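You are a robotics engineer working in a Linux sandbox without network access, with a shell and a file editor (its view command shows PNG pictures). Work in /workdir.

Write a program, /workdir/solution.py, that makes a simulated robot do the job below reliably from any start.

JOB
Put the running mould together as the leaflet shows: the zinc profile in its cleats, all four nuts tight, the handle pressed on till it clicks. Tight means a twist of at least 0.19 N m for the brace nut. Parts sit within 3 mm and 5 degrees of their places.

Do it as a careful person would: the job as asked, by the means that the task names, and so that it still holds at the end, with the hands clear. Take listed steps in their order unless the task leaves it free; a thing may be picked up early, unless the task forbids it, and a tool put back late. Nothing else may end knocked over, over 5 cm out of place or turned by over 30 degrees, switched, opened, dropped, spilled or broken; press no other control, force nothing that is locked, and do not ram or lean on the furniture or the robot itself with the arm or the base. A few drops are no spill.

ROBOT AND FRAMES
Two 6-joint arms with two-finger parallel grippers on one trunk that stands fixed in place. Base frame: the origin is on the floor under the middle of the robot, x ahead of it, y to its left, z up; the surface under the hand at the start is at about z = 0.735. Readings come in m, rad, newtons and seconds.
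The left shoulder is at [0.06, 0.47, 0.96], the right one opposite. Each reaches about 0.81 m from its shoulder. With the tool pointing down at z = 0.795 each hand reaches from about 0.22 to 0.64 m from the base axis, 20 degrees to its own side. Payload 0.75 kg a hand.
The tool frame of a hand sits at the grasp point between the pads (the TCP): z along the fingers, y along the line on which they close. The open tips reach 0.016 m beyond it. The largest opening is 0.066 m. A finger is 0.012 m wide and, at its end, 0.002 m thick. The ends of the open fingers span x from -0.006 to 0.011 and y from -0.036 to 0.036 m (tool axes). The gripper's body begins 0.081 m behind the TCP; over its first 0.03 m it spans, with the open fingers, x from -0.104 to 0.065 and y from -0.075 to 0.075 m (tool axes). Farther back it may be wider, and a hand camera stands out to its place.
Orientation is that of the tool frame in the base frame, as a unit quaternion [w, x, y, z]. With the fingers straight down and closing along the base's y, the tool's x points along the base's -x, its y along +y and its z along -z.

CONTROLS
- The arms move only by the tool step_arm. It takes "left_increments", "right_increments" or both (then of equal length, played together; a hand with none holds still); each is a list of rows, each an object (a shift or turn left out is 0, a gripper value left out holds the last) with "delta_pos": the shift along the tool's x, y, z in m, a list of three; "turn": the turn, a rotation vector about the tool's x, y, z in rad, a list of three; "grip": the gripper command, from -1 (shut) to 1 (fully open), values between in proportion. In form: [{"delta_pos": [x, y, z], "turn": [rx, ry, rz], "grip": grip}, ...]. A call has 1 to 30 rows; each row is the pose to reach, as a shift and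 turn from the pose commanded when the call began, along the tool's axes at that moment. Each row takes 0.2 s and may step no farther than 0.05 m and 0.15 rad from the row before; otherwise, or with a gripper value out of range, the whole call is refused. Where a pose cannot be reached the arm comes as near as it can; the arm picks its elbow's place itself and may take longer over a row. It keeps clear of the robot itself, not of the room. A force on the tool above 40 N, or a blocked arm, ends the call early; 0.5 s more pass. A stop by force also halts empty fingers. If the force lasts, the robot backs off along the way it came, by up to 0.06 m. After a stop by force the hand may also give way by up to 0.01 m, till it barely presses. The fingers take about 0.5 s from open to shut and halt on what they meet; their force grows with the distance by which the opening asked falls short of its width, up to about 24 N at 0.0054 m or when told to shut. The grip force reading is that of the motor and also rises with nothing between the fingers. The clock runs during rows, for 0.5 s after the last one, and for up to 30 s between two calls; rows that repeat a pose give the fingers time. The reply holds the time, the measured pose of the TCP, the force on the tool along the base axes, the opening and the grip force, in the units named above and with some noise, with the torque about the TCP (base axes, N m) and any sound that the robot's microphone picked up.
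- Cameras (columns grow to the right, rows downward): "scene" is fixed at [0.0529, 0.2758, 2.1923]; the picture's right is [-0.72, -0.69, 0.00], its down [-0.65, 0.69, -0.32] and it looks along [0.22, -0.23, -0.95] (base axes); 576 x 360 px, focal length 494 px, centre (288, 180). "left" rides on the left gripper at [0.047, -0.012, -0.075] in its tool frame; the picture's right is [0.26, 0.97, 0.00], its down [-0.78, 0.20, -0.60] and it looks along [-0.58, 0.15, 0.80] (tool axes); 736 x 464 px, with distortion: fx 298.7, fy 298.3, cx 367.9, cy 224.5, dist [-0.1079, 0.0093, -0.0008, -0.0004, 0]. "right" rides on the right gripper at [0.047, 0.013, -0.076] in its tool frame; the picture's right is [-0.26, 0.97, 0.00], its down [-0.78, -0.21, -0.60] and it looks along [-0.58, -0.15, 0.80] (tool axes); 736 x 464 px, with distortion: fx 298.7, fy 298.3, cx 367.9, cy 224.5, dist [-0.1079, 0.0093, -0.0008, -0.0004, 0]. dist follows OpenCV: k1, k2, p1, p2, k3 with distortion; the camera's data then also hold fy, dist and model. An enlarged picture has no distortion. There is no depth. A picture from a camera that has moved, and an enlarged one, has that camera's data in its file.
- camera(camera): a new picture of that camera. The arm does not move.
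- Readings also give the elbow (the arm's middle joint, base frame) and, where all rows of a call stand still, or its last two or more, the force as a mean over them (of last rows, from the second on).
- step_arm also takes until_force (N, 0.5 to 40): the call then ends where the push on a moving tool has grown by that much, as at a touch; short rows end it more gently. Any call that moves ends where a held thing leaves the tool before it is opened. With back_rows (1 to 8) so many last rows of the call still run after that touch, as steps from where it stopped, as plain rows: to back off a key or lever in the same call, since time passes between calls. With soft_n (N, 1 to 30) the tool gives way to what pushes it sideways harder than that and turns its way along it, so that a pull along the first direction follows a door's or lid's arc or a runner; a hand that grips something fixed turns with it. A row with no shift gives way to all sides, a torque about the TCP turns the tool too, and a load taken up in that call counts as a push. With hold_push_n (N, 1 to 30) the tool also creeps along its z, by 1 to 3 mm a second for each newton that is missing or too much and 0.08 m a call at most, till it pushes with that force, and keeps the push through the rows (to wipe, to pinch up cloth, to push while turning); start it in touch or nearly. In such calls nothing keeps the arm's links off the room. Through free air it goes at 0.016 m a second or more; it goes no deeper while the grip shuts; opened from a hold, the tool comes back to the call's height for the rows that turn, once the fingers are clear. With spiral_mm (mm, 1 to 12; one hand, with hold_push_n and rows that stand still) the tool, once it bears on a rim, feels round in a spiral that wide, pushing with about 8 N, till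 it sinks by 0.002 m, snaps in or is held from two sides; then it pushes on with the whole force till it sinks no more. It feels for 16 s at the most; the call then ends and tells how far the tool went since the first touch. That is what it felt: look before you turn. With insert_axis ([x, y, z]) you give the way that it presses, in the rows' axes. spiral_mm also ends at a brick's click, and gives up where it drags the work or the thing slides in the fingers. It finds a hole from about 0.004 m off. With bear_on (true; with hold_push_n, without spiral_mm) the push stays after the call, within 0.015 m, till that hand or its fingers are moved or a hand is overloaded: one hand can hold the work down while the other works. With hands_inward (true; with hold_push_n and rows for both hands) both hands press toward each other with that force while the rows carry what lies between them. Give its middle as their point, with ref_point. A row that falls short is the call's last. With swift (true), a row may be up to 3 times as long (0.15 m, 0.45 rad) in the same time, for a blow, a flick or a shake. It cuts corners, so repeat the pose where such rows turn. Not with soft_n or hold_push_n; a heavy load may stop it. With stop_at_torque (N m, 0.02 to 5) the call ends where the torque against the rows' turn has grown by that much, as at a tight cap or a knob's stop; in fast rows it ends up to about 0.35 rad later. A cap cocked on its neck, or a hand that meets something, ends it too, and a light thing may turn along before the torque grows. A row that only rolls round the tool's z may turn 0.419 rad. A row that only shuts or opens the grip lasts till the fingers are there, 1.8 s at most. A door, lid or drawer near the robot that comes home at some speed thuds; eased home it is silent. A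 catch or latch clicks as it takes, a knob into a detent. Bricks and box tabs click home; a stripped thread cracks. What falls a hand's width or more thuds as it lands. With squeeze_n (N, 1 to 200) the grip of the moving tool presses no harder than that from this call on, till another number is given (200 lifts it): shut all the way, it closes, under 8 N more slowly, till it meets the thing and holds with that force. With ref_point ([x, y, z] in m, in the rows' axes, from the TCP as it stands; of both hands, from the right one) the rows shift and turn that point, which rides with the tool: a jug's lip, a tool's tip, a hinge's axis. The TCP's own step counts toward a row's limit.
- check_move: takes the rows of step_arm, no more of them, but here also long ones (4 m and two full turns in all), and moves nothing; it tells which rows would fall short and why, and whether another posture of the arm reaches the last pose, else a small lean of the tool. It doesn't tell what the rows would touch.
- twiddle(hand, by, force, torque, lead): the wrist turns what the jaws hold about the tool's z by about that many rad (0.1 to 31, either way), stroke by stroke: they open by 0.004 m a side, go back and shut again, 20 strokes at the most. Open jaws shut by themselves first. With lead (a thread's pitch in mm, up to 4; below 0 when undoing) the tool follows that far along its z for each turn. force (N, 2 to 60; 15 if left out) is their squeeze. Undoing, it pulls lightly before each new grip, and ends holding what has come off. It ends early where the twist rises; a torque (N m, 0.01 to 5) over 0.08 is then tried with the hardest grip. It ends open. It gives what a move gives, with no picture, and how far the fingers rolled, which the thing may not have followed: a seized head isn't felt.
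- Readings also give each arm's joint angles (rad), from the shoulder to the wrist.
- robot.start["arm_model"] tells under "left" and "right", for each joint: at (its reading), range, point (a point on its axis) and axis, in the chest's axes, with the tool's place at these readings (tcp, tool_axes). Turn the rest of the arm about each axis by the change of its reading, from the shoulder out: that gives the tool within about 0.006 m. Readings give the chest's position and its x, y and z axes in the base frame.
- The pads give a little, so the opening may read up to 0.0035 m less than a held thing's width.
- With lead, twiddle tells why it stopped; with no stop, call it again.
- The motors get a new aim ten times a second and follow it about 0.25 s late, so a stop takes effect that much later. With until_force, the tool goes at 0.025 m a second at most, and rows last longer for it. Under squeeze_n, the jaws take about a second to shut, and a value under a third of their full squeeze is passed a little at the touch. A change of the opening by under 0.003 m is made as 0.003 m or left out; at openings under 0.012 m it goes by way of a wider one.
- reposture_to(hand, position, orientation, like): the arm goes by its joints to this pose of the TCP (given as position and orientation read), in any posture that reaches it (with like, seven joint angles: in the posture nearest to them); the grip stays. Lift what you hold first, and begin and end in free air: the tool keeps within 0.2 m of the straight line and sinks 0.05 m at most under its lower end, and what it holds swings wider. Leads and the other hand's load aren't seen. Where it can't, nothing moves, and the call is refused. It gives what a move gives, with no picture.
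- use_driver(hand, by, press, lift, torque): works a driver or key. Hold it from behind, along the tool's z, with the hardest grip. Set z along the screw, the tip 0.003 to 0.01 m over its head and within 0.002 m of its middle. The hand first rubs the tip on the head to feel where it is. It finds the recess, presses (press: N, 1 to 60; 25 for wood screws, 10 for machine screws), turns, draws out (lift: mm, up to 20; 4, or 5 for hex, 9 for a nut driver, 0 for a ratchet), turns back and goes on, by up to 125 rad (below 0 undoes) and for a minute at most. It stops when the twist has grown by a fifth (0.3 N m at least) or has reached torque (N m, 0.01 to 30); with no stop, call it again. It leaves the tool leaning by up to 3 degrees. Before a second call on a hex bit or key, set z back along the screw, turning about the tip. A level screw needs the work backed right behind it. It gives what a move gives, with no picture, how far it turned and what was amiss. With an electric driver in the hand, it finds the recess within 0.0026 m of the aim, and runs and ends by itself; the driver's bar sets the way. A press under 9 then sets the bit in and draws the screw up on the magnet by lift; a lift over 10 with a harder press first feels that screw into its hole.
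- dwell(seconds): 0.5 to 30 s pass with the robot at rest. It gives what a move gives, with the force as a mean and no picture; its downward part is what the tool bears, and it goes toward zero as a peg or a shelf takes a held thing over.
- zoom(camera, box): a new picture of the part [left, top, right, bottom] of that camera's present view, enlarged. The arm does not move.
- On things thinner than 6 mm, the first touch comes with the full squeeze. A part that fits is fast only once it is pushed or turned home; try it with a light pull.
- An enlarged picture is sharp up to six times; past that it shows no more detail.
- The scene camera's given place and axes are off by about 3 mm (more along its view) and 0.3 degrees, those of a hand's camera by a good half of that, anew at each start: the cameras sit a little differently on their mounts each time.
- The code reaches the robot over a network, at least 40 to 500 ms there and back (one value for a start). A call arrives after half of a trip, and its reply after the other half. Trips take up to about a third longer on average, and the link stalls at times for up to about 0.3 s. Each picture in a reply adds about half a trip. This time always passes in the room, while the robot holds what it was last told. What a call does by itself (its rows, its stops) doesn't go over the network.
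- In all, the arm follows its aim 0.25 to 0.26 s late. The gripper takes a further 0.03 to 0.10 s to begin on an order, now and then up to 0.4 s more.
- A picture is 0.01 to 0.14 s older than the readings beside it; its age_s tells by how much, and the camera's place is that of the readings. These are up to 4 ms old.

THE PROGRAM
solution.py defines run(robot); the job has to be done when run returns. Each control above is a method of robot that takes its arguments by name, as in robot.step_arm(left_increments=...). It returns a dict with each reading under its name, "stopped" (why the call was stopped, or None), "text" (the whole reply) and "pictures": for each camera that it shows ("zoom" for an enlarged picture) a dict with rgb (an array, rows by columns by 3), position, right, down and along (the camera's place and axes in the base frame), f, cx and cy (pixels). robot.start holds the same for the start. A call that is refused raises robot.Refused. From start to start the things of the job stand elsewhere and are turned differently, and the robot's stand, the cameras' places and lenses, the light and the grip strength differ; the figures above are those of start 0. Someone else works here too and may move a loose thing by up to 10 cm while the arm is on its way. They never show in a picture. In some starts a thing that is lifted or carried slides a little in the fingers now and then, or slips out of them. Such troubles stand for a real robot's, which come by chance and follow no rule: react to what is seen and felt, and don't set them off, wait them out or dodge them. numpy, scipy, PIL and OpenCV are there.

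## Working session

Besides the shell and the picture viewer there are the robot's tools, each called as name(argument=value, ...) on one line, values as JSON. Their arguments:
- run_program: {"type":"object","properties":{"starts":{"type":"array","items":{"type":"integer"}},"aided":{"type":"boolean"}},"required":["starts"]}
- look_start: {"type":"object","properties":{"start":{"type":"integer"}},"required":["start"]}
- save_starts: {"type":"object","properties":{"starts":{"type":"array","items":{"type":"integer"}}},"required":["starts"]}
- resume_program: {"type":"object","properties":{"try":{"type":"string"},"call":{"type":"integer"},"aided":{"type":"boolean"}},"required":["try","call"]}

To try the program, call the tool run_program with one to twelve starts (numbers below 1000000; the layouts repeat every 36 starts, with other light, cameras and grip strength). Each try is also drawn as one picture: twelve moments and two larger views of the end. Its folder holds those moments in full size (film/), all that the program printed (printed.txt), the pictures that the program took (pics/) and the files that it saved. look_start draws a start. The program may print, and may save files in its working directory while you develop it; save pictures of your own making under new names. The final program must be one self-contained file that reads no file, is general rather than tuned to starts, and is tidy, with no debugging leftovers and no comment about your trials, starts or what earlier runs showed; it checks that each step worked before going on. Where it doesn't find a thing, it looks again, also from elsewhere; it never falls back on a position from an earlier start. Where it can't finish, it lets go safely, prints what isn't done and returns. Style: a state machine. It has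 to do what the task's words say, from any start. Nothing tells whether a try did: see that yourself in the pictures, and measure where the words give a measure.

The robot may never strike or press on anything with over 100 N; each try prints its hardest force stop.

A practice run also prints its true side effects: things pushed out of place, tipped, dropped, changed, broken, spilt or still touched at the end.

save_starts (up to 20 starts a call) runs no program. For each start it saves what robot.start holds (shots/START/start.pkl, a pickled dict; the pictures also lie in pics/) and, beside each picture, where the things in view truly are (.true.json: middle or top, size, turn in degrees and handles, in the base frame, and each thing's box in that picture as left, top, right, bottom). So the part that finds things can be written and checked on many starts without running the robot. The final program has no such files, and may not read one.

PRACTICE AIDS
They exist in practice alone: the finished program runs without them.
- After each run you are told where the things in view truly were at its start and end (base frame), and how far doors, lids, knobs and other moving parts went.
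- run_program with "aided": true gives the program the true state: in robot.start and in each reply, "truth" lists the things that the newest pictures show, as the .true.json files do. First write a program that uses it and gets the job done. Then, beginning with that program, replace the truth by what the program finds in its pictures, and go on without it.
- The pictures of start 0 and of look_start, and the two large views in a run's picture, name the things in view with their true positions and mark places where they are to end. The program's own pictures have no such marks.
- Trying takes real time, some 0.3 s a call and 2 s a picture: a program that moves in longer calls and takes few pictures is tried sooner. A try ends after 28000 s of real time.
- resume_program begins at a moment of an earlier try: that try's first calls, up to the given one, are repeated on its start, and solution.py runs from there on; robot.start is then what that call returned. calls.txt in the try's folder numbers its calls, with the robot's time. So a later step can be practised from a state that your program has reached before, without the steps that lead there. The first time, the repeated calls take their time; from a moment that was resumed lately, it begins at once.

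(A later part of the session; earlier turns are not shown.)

View /workdir/m.png

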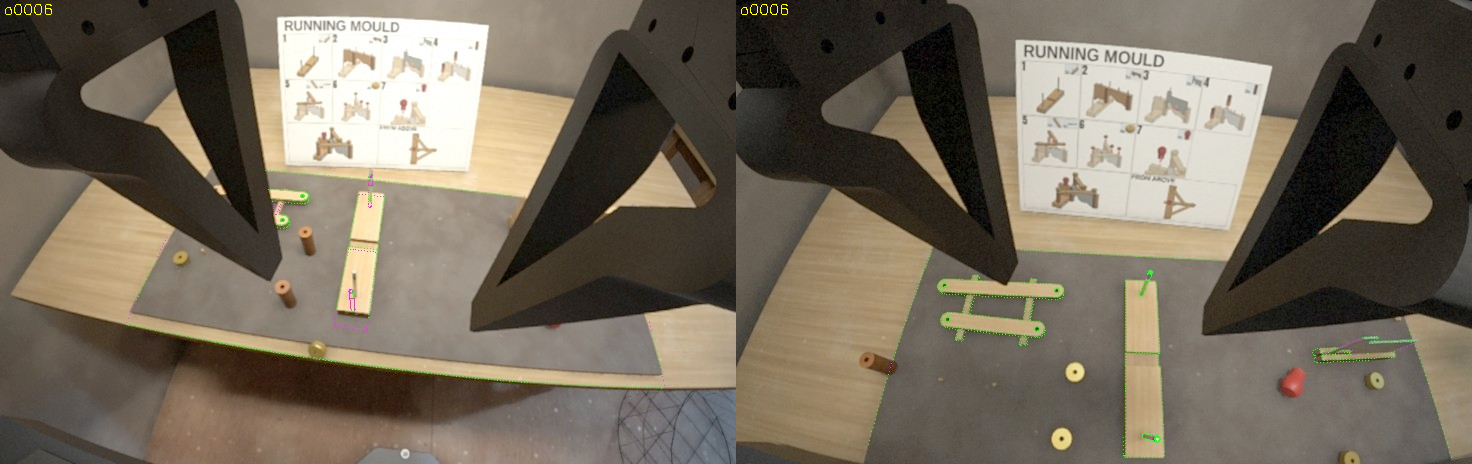

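```bash
cd /workdir && wc -l src/* exp/dbg.py exp/job.py && cat build.sh
```

```text
   100 src/a_base.py
   139 src/b_shapes.py
   165 src/c_picture.py
   202 src/d_scene.py
   254 src/e_arm.py
   152 src/f_space.py
   305 src/g_eyes.py
   441 src/h_plans.py
   370 src/i_hands.py
   255 src/j_job.py
    95 exp/dbg.py
    44 exp/job.py
  2522 total
#!/bin/bash
# build.sh [exp files...] : concatenates src/*.py (+ exp/dbg.py + given files) into solution.py
cd /workdir
if [ $# -gt 0 ]; then cat src/*.py exp/dbg.py "$@" > solution.py; else cat src/*.py > solution.py; fi
python -c "import ast;ast.parse(open('solution.py').read())"
```

```bash
cd /workdir && cat src/a_base.py src/b_shapes.py
```

```text
"""Puts the running mould together with two soft-jointed arms and their hand cameras.

Scene   keeps the pose of every part and the errors of both arms in one Kalman filter, fed by model edges.
Eyes    points the hand cameras and finds the parts.
Planner chooses grasps and paths that are in reach and clear of everything.
Job     is the state machine that goes through the leaflet's steps and checks each of them.
"""
import itertools
from collections import namedtuple

import cv2
import numpy as np
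from scipy.spatial import ConvexHull
from scipy.spatial.transform import Rotation

MM = 1e-3
DEG = np.pi / 180
X, Y, Z = np.eye(3)


class Failed(Exception):
    """A step did not work out."""


# ---------------------------------------------------------------- poses (4 x 4, alone or stacked)

def pose(R=np.eye(3), p=(0, 0, 0)):
    R, p = np.asarray(R, float), np.asarray(p, float)
    T = np.zeros(np.broadcast_shapes(R.shape[:-2], p.shape[:-1]) + (4, 4))
    T[..., :3, :3], T[..., :3, 3], T[..., 3, 3] = R, p, 1
    return T


def shift(p):
    return pose(p=p)


def rotation(vector):
    vector = np.asarray(vector, float)
    return Rotation.from_rotvec(vector.reshape(-1, 3)).as_matrix().reshape(vector.shape + (3,))


def spin(axis, angle):
    return pose(rotation(np.multiply.outer(angle, axis)))


def turn_of(T):
    return Rotation.from_matrix(T[..., :3, :3].reshape(-1, 3, 3)).as_rotvec().reshape(T.shape[:-2] + (3,))


def inv(T):
    R = np.swapaxes(T[..., :3, :3], -1, -2)
    return pose(R, -(R @ T[..., :3, 3:])[..., 0])


def carry(T, points):
    points = np.asarray(points, float)
    moved = points @ np.swapaxes(T[..., :3, :3], -1, -2)
    return moved + (T[..., :3, 3] if points.ndim == 1 else T[..., None, :3, 3])


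def nudged(T, x):
    """T shifted by x[:3] and turned by x[3:] about its own origin, both along the outer axes."""
    return pose(rotation(x[..., 3:]) @ T[..., :3, :3], T[..., :3, 3] + x[..., :3])


def offset(T, goal):
    """The nudge that takes T to the goal."""
    return np.concatenate([goal[..., :3, 3] - T[..., :3, 3], turn_of(goal @ inv(T))], -1)


def norm(v):
    return np.linalg.norm(v, axis=-1)


def unit(v):
    return v / np.maximum(norm(v), 1e-12)[..., None]


def angle_between(a, b):
    return np.arccos(np.clip(np.sum(unit(a) * unit(b), -1), -1, 1))


def levelled(T):
    """T turned about its origin, the shortest way, until its z is vertical."""
    up = Z if T[2, 2] > 0 else -Z
    return nudged(T, np.r_[0, 0, 0, unit(np.cross(T[:3, 2], up)) * angle_between(T[:3, 2], up)])


def heading(T):
    return np.arctan2(T[..., 1, 0], T[..., 0, 0])


def combinations(*values):
    return np.array(list(itertools.product(*values)), float).T


def sigmas(mm, deg):
    return np.r_[np.broadcast_to(mm, 3) * MM, np.broadcast_to(deg, 3) * DEG]


# ---------------------------------------------------------------- shapes (drawn in mm)

COLOURS = {'wood': (205, 165, 108), 'batten': (180, 148, 98), 'board': (88, 80, 73), 'table': (185, 148, 95),
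           'cleat': (150, 82, 42), 'zinc': (125, 125, 122), 'steel': (150, 148, 145), 'brass': (170, 135, 48),
           'red': (165, 40, 32), 'hole': (45, 28, 15), 'black': (30, 28, 24), 'paper': (225, 222, 215)}


class Solid:
    """A convex piece. Its edges are looked for in pictures unless it is only a backdrop."""

    def __init__(self, corners, stuff, backdrop=False):
        self.corners = np.array(corners, float) * MM
        self.stuff, self.backdrop = stuff, backdrop
        hull = ConvexHull(self.corners)
        self.planes = hull.equations[np.unique(hull.equations.round(6), axis=0, return_index=True)[1]]
        ends, faces = [], []
        for i, (triangle, neighbours) in enumerate(zip(hull.simplices, hull.neighbors)):
            for k, j in enumerate(neighbours):
                if j > i and hull.equations[i, :3] @ hull.equations[j, :3] < 1 - 1e-8:
                    ends.append(np.delete(triangle, k))
                    faces.append([hull.equations[i], hull.equations[j]])
        self.ends, self.faces = self.corners[np.array(ends)], np.array(faces)
        self.sharp = angle_between(self.faces[:, 0, :3], self.faces[:, 1, :3]) > 28 * DEG
        self.triangles = self.corners[hull.simplices]
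        self.centre = (self.corners.min(0) + self.corners.max(0)) / 2
        self.radius = norm(self.corners - self.centre).max()

    def hit(self, origin, rays):
        """Distance along each ray to the piece (inf for a miss), and the normal there."""
        slope = rays @ self.planes[:, :3].T
        slope[np.abs(slope) < 1e-12] = 1e-12
        t = -(self.planes[:, :3] @ origin + self.planes[:, 3]) / slope
        entering = np.where(slope < 0, t, -np.inf)
        face = entering.argmax(1)
        enter = entering[np.arange(len(rays)), face]
        met = (enter < np.where(slope > 0, t, np.inf).min(1)) & (enter > 0)
        return np.where(met, enter, np.inf), self.planes[face, :3]


def box(xs, ys, zs, stuff, backdrop=False):
    return Solid(list(itertools.product(xs, ys, zs)), stuff, backdrop)


def lathe(profile, stuff, x=0, y=0, sides=32, backdrop=False):
    angles = np.arange(sides) * 2 * np.pi / sides
    return Solid([(x + r * np.cos(a), y + r * np.sin(a), z) for z, r in profile for a in angles], stuff, backdrop)


def plate(xs, top, undersides, stuff):
    """A plate in convex strips, each given by the (y, z) along its underside."""
    return [Solid([(x, y, z) for x in xs for y, z in under + [(under[0][0], top), (under[-1][0], top)]], stuff)
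            for under in undersides]


def bore(z, outward, radius, x=0):
    return lathe([(z - 0.1 * outward, radius), (z + 0.02 * outward, radius)], 'hole', x, sides=16)


def stud(x, y):
    return lathe([(84, 3), (104.6, 3), (105.6, 2.1)], 'steel', x, y, 16)


def board_shape():
    solids = [box((-179.5, 179.5), (-450, 450), (-9, 0), 'board'),
              box((-193, 600), (-900, 900), (-40, -9), 'table', backdrop=True)]
    solids += [box((10, 119.5), (y - 5, y + 5), (0, 8), 'batten') for y in (250.4, 350.4)]
    solids += [box((4.4 + s * 1.5, 4.4 + s * 9.5), (-370.4, -220.4), (0, 18), 'batten') for s in (-1, 1)]
    solids += [box((89.7 + s * 9.6, 89.7 + s * 17.4), (y - 6, y + 6), (0, 15), 'batten')
               for s in (-1, 1) for y in (-215.4, -420)]
    return solids + [lathe([(0, 3), (12, 3)], 'batten', -50, y, 12, backdrop=True) for y in (280, 360)]


def slipper_shape():
    solids = [box((-125, 125), (-25, 25), (0, 13), 'wood')]
    for s in (-1, 1):
        solids += [box((s * 9.7, s * 125), (-25, 25), (13, 23), 'wood'), stud(s * 100, 0),
                   lathe([(23, 3), (84, 3)], 'batten', s * 100, 0, 16)]
    return solids


def stock_shape():
    solids = plate((-9, 9), 84, [[(42, 0), (27.8, 0), (25.8, 3)], [(25.8, 13.3), (-25.8, 13.3)],
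                                 [(-25.8, 3), (-27.8, 0), (-41.8, 0)], [(-41.8, 51), (-69.5, 51)],
                                 [(-69.5, 51), (-99.8, 26.3), (-130, 25.4)], [(-130, 25.4), (-156.3, 11.6)],
                                 [(-156.3, 0), (-182, 0)]], 'wood')
    solids += [stud(0, -100), stud(0, -158), lathe([(84, 4), (93.8, 4), (96, 2.5)], 'steel', 0, 5.5, 16)]
    for outer, slot, lip in ((-27, -33.5, -39.8), (-173, -166.5, -160.2)):
        solids += [box((-9, -12.2), (outer, slot), (1, 84), 'cleat'), box((-12.2, -16.7), (outer, lip), (1, 81), 'cleat')]
    return solids


def zinc_shape():
    body = plate((-1, 1), 79, [[(-66, 3), (-64, 0), (-52, 0)], [(-52, 2), (-45, 2.3), (-40, 5), (-29, 13.3)],
                               [(-29, 13.3), (-16, 15.3)],
                               [(-16, 11), (-5, 11), (2, 11.8), (9, 13.5), (16, 16.5), (22, 20.5), (26, 25), (32.5, 41)],
                               [(32.5, 41), (53.7, 41)], [(53.7, 0), (64, 0), (66, 3)]], 'zinc')
    return body + [Solid([(x, y, z) for x in (-1, 1) for y, z in ((66, 79), (64.2, 101.6), (39.8, 101.6), (38, 79))], 'zinc')]


def brace_shape(half):
    arc = np.linspace(-np.pi / 2, np.pi / 2, 13)
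    rim = [(s * (half + 11.2 * np.cos(a)), 11.2 * np.sin(a), z) for s in (-1, 1) for a in arc for z in (0, 10)]
    return [Solid(rim, 'wood')] + [bore(z, way, 3.6, s * half) for s in (-1, 1) for z, way in ((10, 1), (0, -1))]


def pillar_shape():
    return [lathe([(0, 11), (60.9, 11)], 'cleat'), bore(60.9, 1, 3.65), bore(0, -1, 3.65)]


def nut_shape():
    return [lathe([(5, 12.75), (16, 12.75)], 'brass'), lathe([(0, 7.9), (5, 7.9)], 'brass'),
            bore(16, 1, 3.35), bore(0, -1, 3.35)]


def handle_shape():
    return [lathe([(0, 10.85), (14, 10.85)], 'red'), lathe([(14, 10.85), (25.2, 15.35), (35.1, 15.35), (41, 10.9)], 'red'),
            bore(0, -1, 4.1)]


def leaflet_shape():
    return [Solid([(x + t, y, z) for x, z in ((0, 0), (140, 262)) for t in (0, 4) for y in (-210, 210)], 'paper')]


def finger_shape(side):
    """One finger, with its pad on the plane y = 0 of the tool's frame."""
    pieces = [[(-3.5, 17, 0, 3), (9, 17, 0, 3), (-17, -58, 2, 21), (-15, -64, 2, 21), (24, -44, 1.5, 21), (0, -25, 1, 18)],
              [(23, -42, 1.5, 23), (30, -49, 1.5, 23), (32, -56, 1.5, 23), (26, -66, 1.5, 23), (-14, -64, 2, 23)],
              [(x, z, 2.5, 24) for x in (-14, 25) for z in (-62, -95)]]
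    return [Solid([(x, side * y, z) for x, z, *ys in piece for y in ys], 'black', True) for piece in pieces]


FINGERS = {side: finger_shape(side) for side in (-1, 1)}
PALM = [box((-40, 40), (-75, 75), (-125, -81), 'black', True), box((-104, -40), (-32, 32), (-128, -81), 'black', True),
        lathe([(-235, 38), (-125, 38)], 'black', sides=12, backdrop=True)]
CAMERA_CASE = box((40, 80), (-40, 40), (-125, -68), 'black', True)
FOREARM = lathe([(-30, 42), (335, 42)], 'black', sides=12, backdrop=True)
TRUNK = ([box((-300, 181), (-610, 610), (800, 837), 'black', True)], pose())  # the plate that both arms stand on
```

```bash
cd /workdir && cat src/c_picture.py src/d_scene.py
```

```text
# ---------------------------------------------------------------- pictures

GAMMA = 1.2


class Picture:
    """A hand camera's picture with its lens. Its pose rides on the camera's estimate until it is pinned."""

    def __init__(self, data, arm):
        self.rgb, self.arm = np.asarray(data['rgb']), arm
        self.size = np.array(self.rgb.shape[1::-1])
        self.focal = np.array([data['f'], data.get('fy', data['f'])])
        self.centre = np.array([data['cx'], data['cy']]) - 0.5
        self.lens = np.array(data.get('dist', np.zeros(5)), float)
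        u, _, vt = np.linalg.svd(np.array([data['right'], data['down'], data['along']], float).T)
        self.mount = inv(arm.reading @ shift(arm.lens_place)) @ pose(u @ vt, data['position'])
        self.anchor, self.blurred, self.blockers = arm.camera, {}, None

    @property
    def pose(self):
        return self.anchor.world @ self.mount

    def pin(self, node):
        """Ties the picture to a thing that stays put, so that it can be used after the arms have moved on."""
        self.blockers = [body for arm in self.arm.scene.arms for body in arm.bodies()]
        self.anchor, self.mount, self.blurred = node, inv(node.world) @ self.pose, {}
        return self

    def pixels(self, points):
        """Pixels of points that are given in the camera's frame."""
        x, y = (points[..., k] / np.maximum(points[..., 2], 1e-4) for k in (0, 1))
        if self.lens.any():
            k1, k2, p1, p2, _ = self.lens
            r2 = np.minimum(x * x + y * y, 4.0)
            gain = 1 + k1 * r2 + k2 * r2 * r2
            x, y = (x * gain + 2 * p1 * x * y + p2 * (r2 + 2 * x * x), y * gain + p1 * (r2 + 2 * y * y) + 2 * p2 * x * y)
        return np.stack([x, y], -1) * self.focal + self.centre

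    def project(self, points):
        return self.pixels(carry(inv(self.pose), points))

    def rays(self, uv):
        uv = np.atleast_2d(np.asarray(uv, float))
        points = np.c_[(uv - self.centre) / self.focal, np.ones(len(uv))]
        for _ in range(12 if self.lens.any() else 0):
            points[:, :2] += (uv - self.pixels(points)) / self.focal
        return unit(points) @ self.pose[:3, :3].T

    def inside(self, uv, margin=3):
        return np.all((uv > margin) & (uv < self.size - 1 - margin), -1)

    def sample(self, uv, blur=0.7):
        """Colours, lifted a little off black, at a two-dimensional array of pixels."""
        if blur not in self.blurred:
            self.blurred[blur] = cv2.GaussianBlur(self.rgb.astype(np.float32), (0, 0), blur) + 12
        return cv2.remap(self.blurred[blur], uv.astype(np.float32), None, cv2.INTER_LINEAR,
                         borderMode=cv2.BORDER_REPLICATE)


def cast(bodies, origin, rays, beyond=0):
    """Distance and expected log colour of the first piece that each ray meets beyond a distance."""
    depth, colour = np.full(len(rays), np.inf), np.zeros((len(rays), 3))
    for solids, T in bodies:
        start, ways = carry(inv(T), origin), rays @ T[:3, :3]
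        for solid in solids:
            to = solid.centre - start
            near = np.flatnonzero(to @ to - np.maximum(ways @ to, 0) ** 2 < solid.radius ** 2)
            if len(near):
                t, normal = solid.hit(start, ways[near])
                first = (t < depth[near]) & (t > beyond)
                light = 0.55 + 0.45 * np.maximum(normal[first] @ T[2, :3], -0.5)
                k = near[first]
                depth[k], colour[k] = t[first], np.outer(light, COLOURS[solid.stuff])
    return depth, np.log(colour + 12)


def tinted(step):
    """A step in log colour, with its hue counting for more than its brightness."""
    return 2.0 * step - 1.3 * step.mean(-1, keepdims=True)


def likeness(step, expected):
    """A colour step's part along the expected one. As light and shade are unsure, reversed brightness counts too."""
    reversed_ = expected - 2 * expected.mean(-1, keepdims=True)
    return np.maximum(np.sum(step * expected, -1), 0.55 * np.sum(step * reversed_, -1))


class Outline:
    """Points on the visible edges of some bodies, in the first one's frame, with the step in colour across each."""

    def __init__(self, picture, bodies, others, most=260):
        self.picture, camera, T = picture, picture.pose, bodies[0][1]
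        view, ends = inv(camera) @ T, []
        for solids, frame in bodies:
            eye = inv(frame) @ camera[:, 3]
            for solid in (solid for solid in solids if not solid.backdrop):
                front = solid.faces @ eye > 0
                shown = solid.ends[np.where(solid.sharp, front.any(1), front[:, 0] != front[:, 1])]
                ends.append(carry(inv(T) @ frame, shown.reshape(-1, 3)))
        a, b = np.concatenate(ends).reshape(-1, 2, 3).transpose(1, 0, 2)
        eye = inv(view)[:, 3]
        count = np.clip(norm(b - a) / norm(eye[:3] - (a + b) / 2) * picture.focal[0] / 3 + 0.7, 1, 600).astype(int)
        edge = np.repeat(np.arange(len(a)), count)
        share = (np.arange(len(edge)) - np.repeat(np.cumsum(count) - count, count) + 0.5) / count[edge]
        self.points, self.along = a[edge] + (b - a)[edge] * share[:, None], unit(b - a)[edge]
        self.step = np.zeros_like(self.points)
        seen = carry(view, self.points)
        self.keep((seen[:, 2] > 0.02) & picture.inside(picture.pixels(seen), 5), (3 if len(bodies) == 1 else 5) * most)
        if len(self):
            uv, across = self.place(T)
            to = carry(T, self.points) - camera[:3, 3]
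            rays = np.concatenate([unit(to), picture.rays(uv - 0.8 * across), picture.rays(uv + 0.8 * across)])
            depth, colour = (v.reshape((3, len(self)) + v.shape[1:]) for v in cast(bodies + others, camera[:3, 3], rays))
            self.step = tinted(colour[2] - colour[1])
            self.keep((depth[0] > norm(to) - 0.4 * MM) & (depth[1:].min(0) > norm(to) - 10 * MM)
                      & np.isfinite(depth[1:]).all(0) & (norm(self.step) > 0.12), most)

    def __len__(self):
        return len(self.points)

    def keep(self, mask, most):
        k = np.flatnonzero(mask)
        if len(k) > most:
            k = k[np.linspace(0, len(k) - 1, most).astype(int)]
        self.points, self.along, self.step = self.points[k], self.along[k], self.step[k]

    def place(self, T):
        """Pixels of the points, and the directions across the edges, for one or many poses of the body."""
        view = inv(self.picture.pose) @ T
        uv = self.picture.pixels(carry(view, self.points))
        tangent = unit(self.picture.pixels(carry(view, self.points + 1e-5 * self.along)) - uv)
        return uv, tangent[..., ::-1] * (-1, 1)

    def scores(self, poses, gap):
        """How well each pose of the body agrees with the picture, looking gap pixels to both sides of the edges."""
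        blur, scores = max(0.7, 2 ** np.floor(np.log2(gap / 2))), []
        for first in range(0, len(poses), 1000):
            uv, across = self.place(poses[first:first + 1000])
            step = tinted(np.log(self.picture.sample(uv + gap * across, blur) / self.picture.sample(uv - gap * across, blur)))
            agreement = likeness(step, unit(self.step)) / (norm(step) + 0.25)
            scores.append(np.mean(agreement * self.picture.inside(uv), -1))
        return np.concatenate(scores)

    def slopes(self, T):
        """Pixels that each point moves across its edge for a nudge of the body."""
        uv, across = self.place(T)
        points = carry(T, self.points)
        g = np.sum((self.picture.project(points + 1e-6 * np.eye(3)[:, None]) - uv) * across, -1).T / 1e-6
        return np.c_[g, np.cross(points - T[:3, 3], g)]

    def match(self, T, reach):
        """How many pixels across its edge each point is seen, and how clearly."""
        uv, across = self.place(T)
        line = self.picture.sample(uv[:, None] + np.arange(-reach - 2, reach + 3)[:, None] * across[:, None])
        line = (line / line.mean(1, keepdims=True)) ** GAMMA / GAMMA
        response = likeness(tinted(line[:, 2:] - line[:, :-2]) / 2, unit(self.step)[:, None])
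        steps, middle = np.arange(-reach, reach + 1), response[:, 1:-1]
        peak = (middle >= response[:, :-2]) & (middle >= response[:, 2:])
        k = np.where(peak, np.sqrt(np.maximum(middle, 0)) * np.exp(-0.6 * (steps / reach) ** 2), -1).argmax(1)
        rows = np.arange(len(k))
        a, b, c = (response[rows, k + i] for i in range(3))
        found = steps[k] + np.clip(0.5 * (a - c) / np.minimum(a - 2 * b + c, -1e-9), -0.5, 0.5)
        return found, np.where(peak[rows, k], np.clip((b - 0.012) / 0.04, 0, 1), 0)


# ---------------------------------------------------------------- the estimate of the scene

SEEN = 0.45  # the share of a part's edges that has to be found


def twist_block(T, axes, about):
    """The nudge at the point 'about' that follows from a nudge of T along the given axes."""
    return np.block([[axes, np.cross(axes.T, about - T[:3, 3]).T], [np.zeros((3, 3)), axes]])


class Node:
    """A frame whose pose in its parent's frame is uncertain."""

    def __init__(self, scene, parent, local, spread):
        self.scene, self.span = scene, scene.enrol(self, 6)
        self.attach(parent, local, spread)

    def attach(self, parent, local, spread):
        self.parent, self.local = parent, local
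        self.scene.fade(self.span, 0, spread)

    def loosen(self, spread, pivot=None):
        """Allows for a chance shift, and a chance turn about the pivot (in the parent's frame)."""
        root = twist_block(self.local if pivot is None else shift(pivot), np.eye(3), self.local[:3, 3]) * spread
        self.scene.covariance[self.span, self.span] += root @ root.T

    @property
    def world(self):
        return self.local if self.parent is None else self.parent.world @ self.local

    @property
    def place(self):
        return self.world[:3, 3]

    def twists(self, about):
        if self.parent is None:
            matrix, axes = np.zeros((6, len(self.scene.covariance))), np.eye(3)
        else:
            matrix, axes = self.parent.twists(about), self.parent.world[:3, :3]
        matrix[:, self.span] = twist_block(self.world, axes, about)
        return matrix

    def correct(self, x):
        self.local = nudged(self.local, x)


class Part(Node):
    """A thing on the table. Round parts have their axis along z."""

    def __init__(self, scene, name, kind, solids):
        super().__init__(scene, None, pose(), np.zeros(6))
        self.name, self.kind, self.solids = name, kind, solids
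        self.round = kind in ('pillar', 'nut', 'handle')
        self.corners = np.concatenate([solid.corners for solid in solids if not solid.backdrop])
        self.middle = (self.corners.min(0) + self.corners.max(0)) / 2
        self.radius = norm(self.corners - self.middle).max()
        self.known, self.step, self.ferried, self.fumbled = False, None, 0, 0

    @property
    def centre(self):
        return carry(self.world, self.middle)

    @property
    def body(self):
        return self.solids, self.world

    @property
    def held(self):
        return any(self.parent is arm.hand for arm in self.scene.arms)

    @property
    def riders(self):
        """The parts that are fitted onto this one, or onto those."""
        direct = [part for part in self.scene.parts if part.known and part.parent is self and self.kind != 'board']
        return direct + [rider for part in direct for rider in part.riders]

    def move_to(self, parent, T, spread):
        self.attach(parent, inv(parent.world) @ T, spread)
        self.known = True

    def lose(self):
        """Keeps the pose only as a hint where to look."""
        self.attach(None, self.world, np.zeros(6))
        self.known = False


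class Scene:
    """All uncertain frames and their joint covariance."""

    def __init__(self):
        self.members, self.parts, self.arms = [], [], []
        self.covariance = np.zeros((0, 0))
        self.random = np.random.default_rng(0)

    def enrol(self, member, size):
        self.members.append(member)
        self.covariance = np.pad(self.covariance, (0, size))
        return slice(len(self.covariance) - size, len(self.covariance))

    def add(self, name, kind, solids):
        self.parts.append(Part(self, name, kind, solids))
        return self.parts[-1]

    def named(self, name):
        return next(part for part in self.parts if part.name == name)

    def fade(self, span, kept, spread):
        self.covariance[span] *= kept
        self.covariance[:, span] *= kept
        self.covariance[span, span] += (1 - kept ** 2) * np.diag(spread ** 2)

    def correct(self, x):
        for member in self.members:
            if x[member.span].any():
                member.correct(x[member.span])

    def bodies(self, picture, without=()):
        """All that may show in the picture."""
        parts = [part.body for part in self.parts if part.known and part not in without]
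        return parts + [TRUNK] + (picture.blockers or [body for arm in self.arms for body in arm.bodies()])

    def outline(self, picture, parts, most=260):
        return Outline(picture, [part.body for part in parts], self.bodies(picture, parts), most)

    def doubt(self, node, base, about):
        """Root of the covariance of the node's pose against the base's, and the gain that maps it to all states."""
        relative = node.twists(about) - base.twists(about)
        root = np.linalg.cholesky(relative @ self.covariance @ relative.T + 1e-12 * np.eye(6))
        return root, np.linalg.solve(root, relative @ self.covariance).T

    def fit(self, picture, part, least=SEEN, alone=False):
        """Corrects the estimate by the edges of the part and its riders, which count less as they have some play.

        Gives the share of the edges that was found, or None if they are out of view.
        """
        parts = [part] + ([] if alone else part.riders)
        outline, play = self.outline(picture, parts), 0.15 * MM if len(parts) == 1 else 0.3 * MM
        if len(outline) < 12:
            return None
        root, gain = self.doubt(part, picture.anchor, part.place)
        u = self.search(outline, part.world, root)
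        self.correct(gain @ u)
        share, information = 0.0, None
        for attempt, reach in enumerate((5, 3, 3)):
            if attempt == 1 or (attempt == 0 and norm(outline.slopes(part.world) @ root @ u) > 2 * len(outline) ** 0.5):
                outline = self.outline(picture, parts)
            if len(outline) < 12:
                share = None
                break
            step, information, share = self.refine(outline, part.world, root, u, reach, play)
            self.correct(gain @ step)
            u = u + step
        if share is None or share < least or norm(u) > 7:
            self.correct(-gain @ u)
            return share and min(share, least / 2)
        self.covariance -= gain @ (np.eye(6) - np.linalg.inv(information)) @ gain.T
        return share

    def search(self, outline, T, root):
        """The best-scoring correction, in standard deviations, from ever narrower random trials."""
        slopes = outline.slopes(T) @ root
        mean, cloud = np.zeros(6), np.eye(6) * 1.5
        for _ in range(9):
            width = np.sqrt(np.mean(np.sum((slopes @ cloud) ** 2, 1)))
            if width < 1.5:
                break
            trials = mean + self.random.standard_normal((400, 6)) @ cloud.T
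            trials[0] = mean
            scores = outline.scores(nudged(T, trials @ root.T), np.clip(width / 3, 1.5, 12))
            best = trials[np.argsort(0.002 * np.sum(trials ** 2, 1) - scores)[:24]]
            weights = np.linspace(1, 0.05, len(best)) ** 2
            mean = np.average(best, 0, weights)
            cloud = np.linalg.cholesky(1.2 * np.cov(best.T, aweights=weights) + 0.05 * cloud @ cloud.T)
        return mean

    @staticmethod
    def refine(outline, T, root, u, reach, play):
        """A robust least-squares step from u, the information that it rests on, and the share of edge that agrees."""
        found, clear = outline.match(T, reach)
        slopes = outline.slopes(T)
        noise = np.hypot(0.3, play * norm(slopes[:, :3]))
        slopes, step = slopes @ root, np.zeros(6)
        for width in np.linspace(reach / 2, 0, 7):
            agreeing = clear / (1 + ((found - slopes @ step) / np.maximum(width, 2.5 * noise)) ** 2) ** 2
            weights = agreeing / noise ** 2 / max(2, agreeing.sum() / 20)
            information = np.eye(6) + (slopes.T * weights) @ slopes
            step = np.linalg.solve(information, (slopes.T * weights) @ found - u)
        return step, information, np.mean(clear * (np.abs(found - slopes @ step) < np.maximum(1.2, 3 * noise)))

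    def absorb(self, picture):
        """Fits every known part to the picture, the best-anchored first. Gives the share of edge found for each."""
        eye, shares = picture.pose[:3, 3], {}
        parts = sorted((part for part in self.parts if part.known), key=lambda part: -part.radius / norm(part.centre - eye))
        riders = [rider for part in parts for rider in part.riders]
        for part in sorted(parts, key=lambda part: (part.kind != 'board', not part.riders)):
            if part not in riders:
                shares[part] = self.fit(picture, part)
                if part.riders and (shares[part] or 0) >= SEEN:
                    for member in (other for other in parts if other is part or other in part.riders):
                        shares.setdefault(member, self.fit(picture, member, alone=True))
        return shares
```

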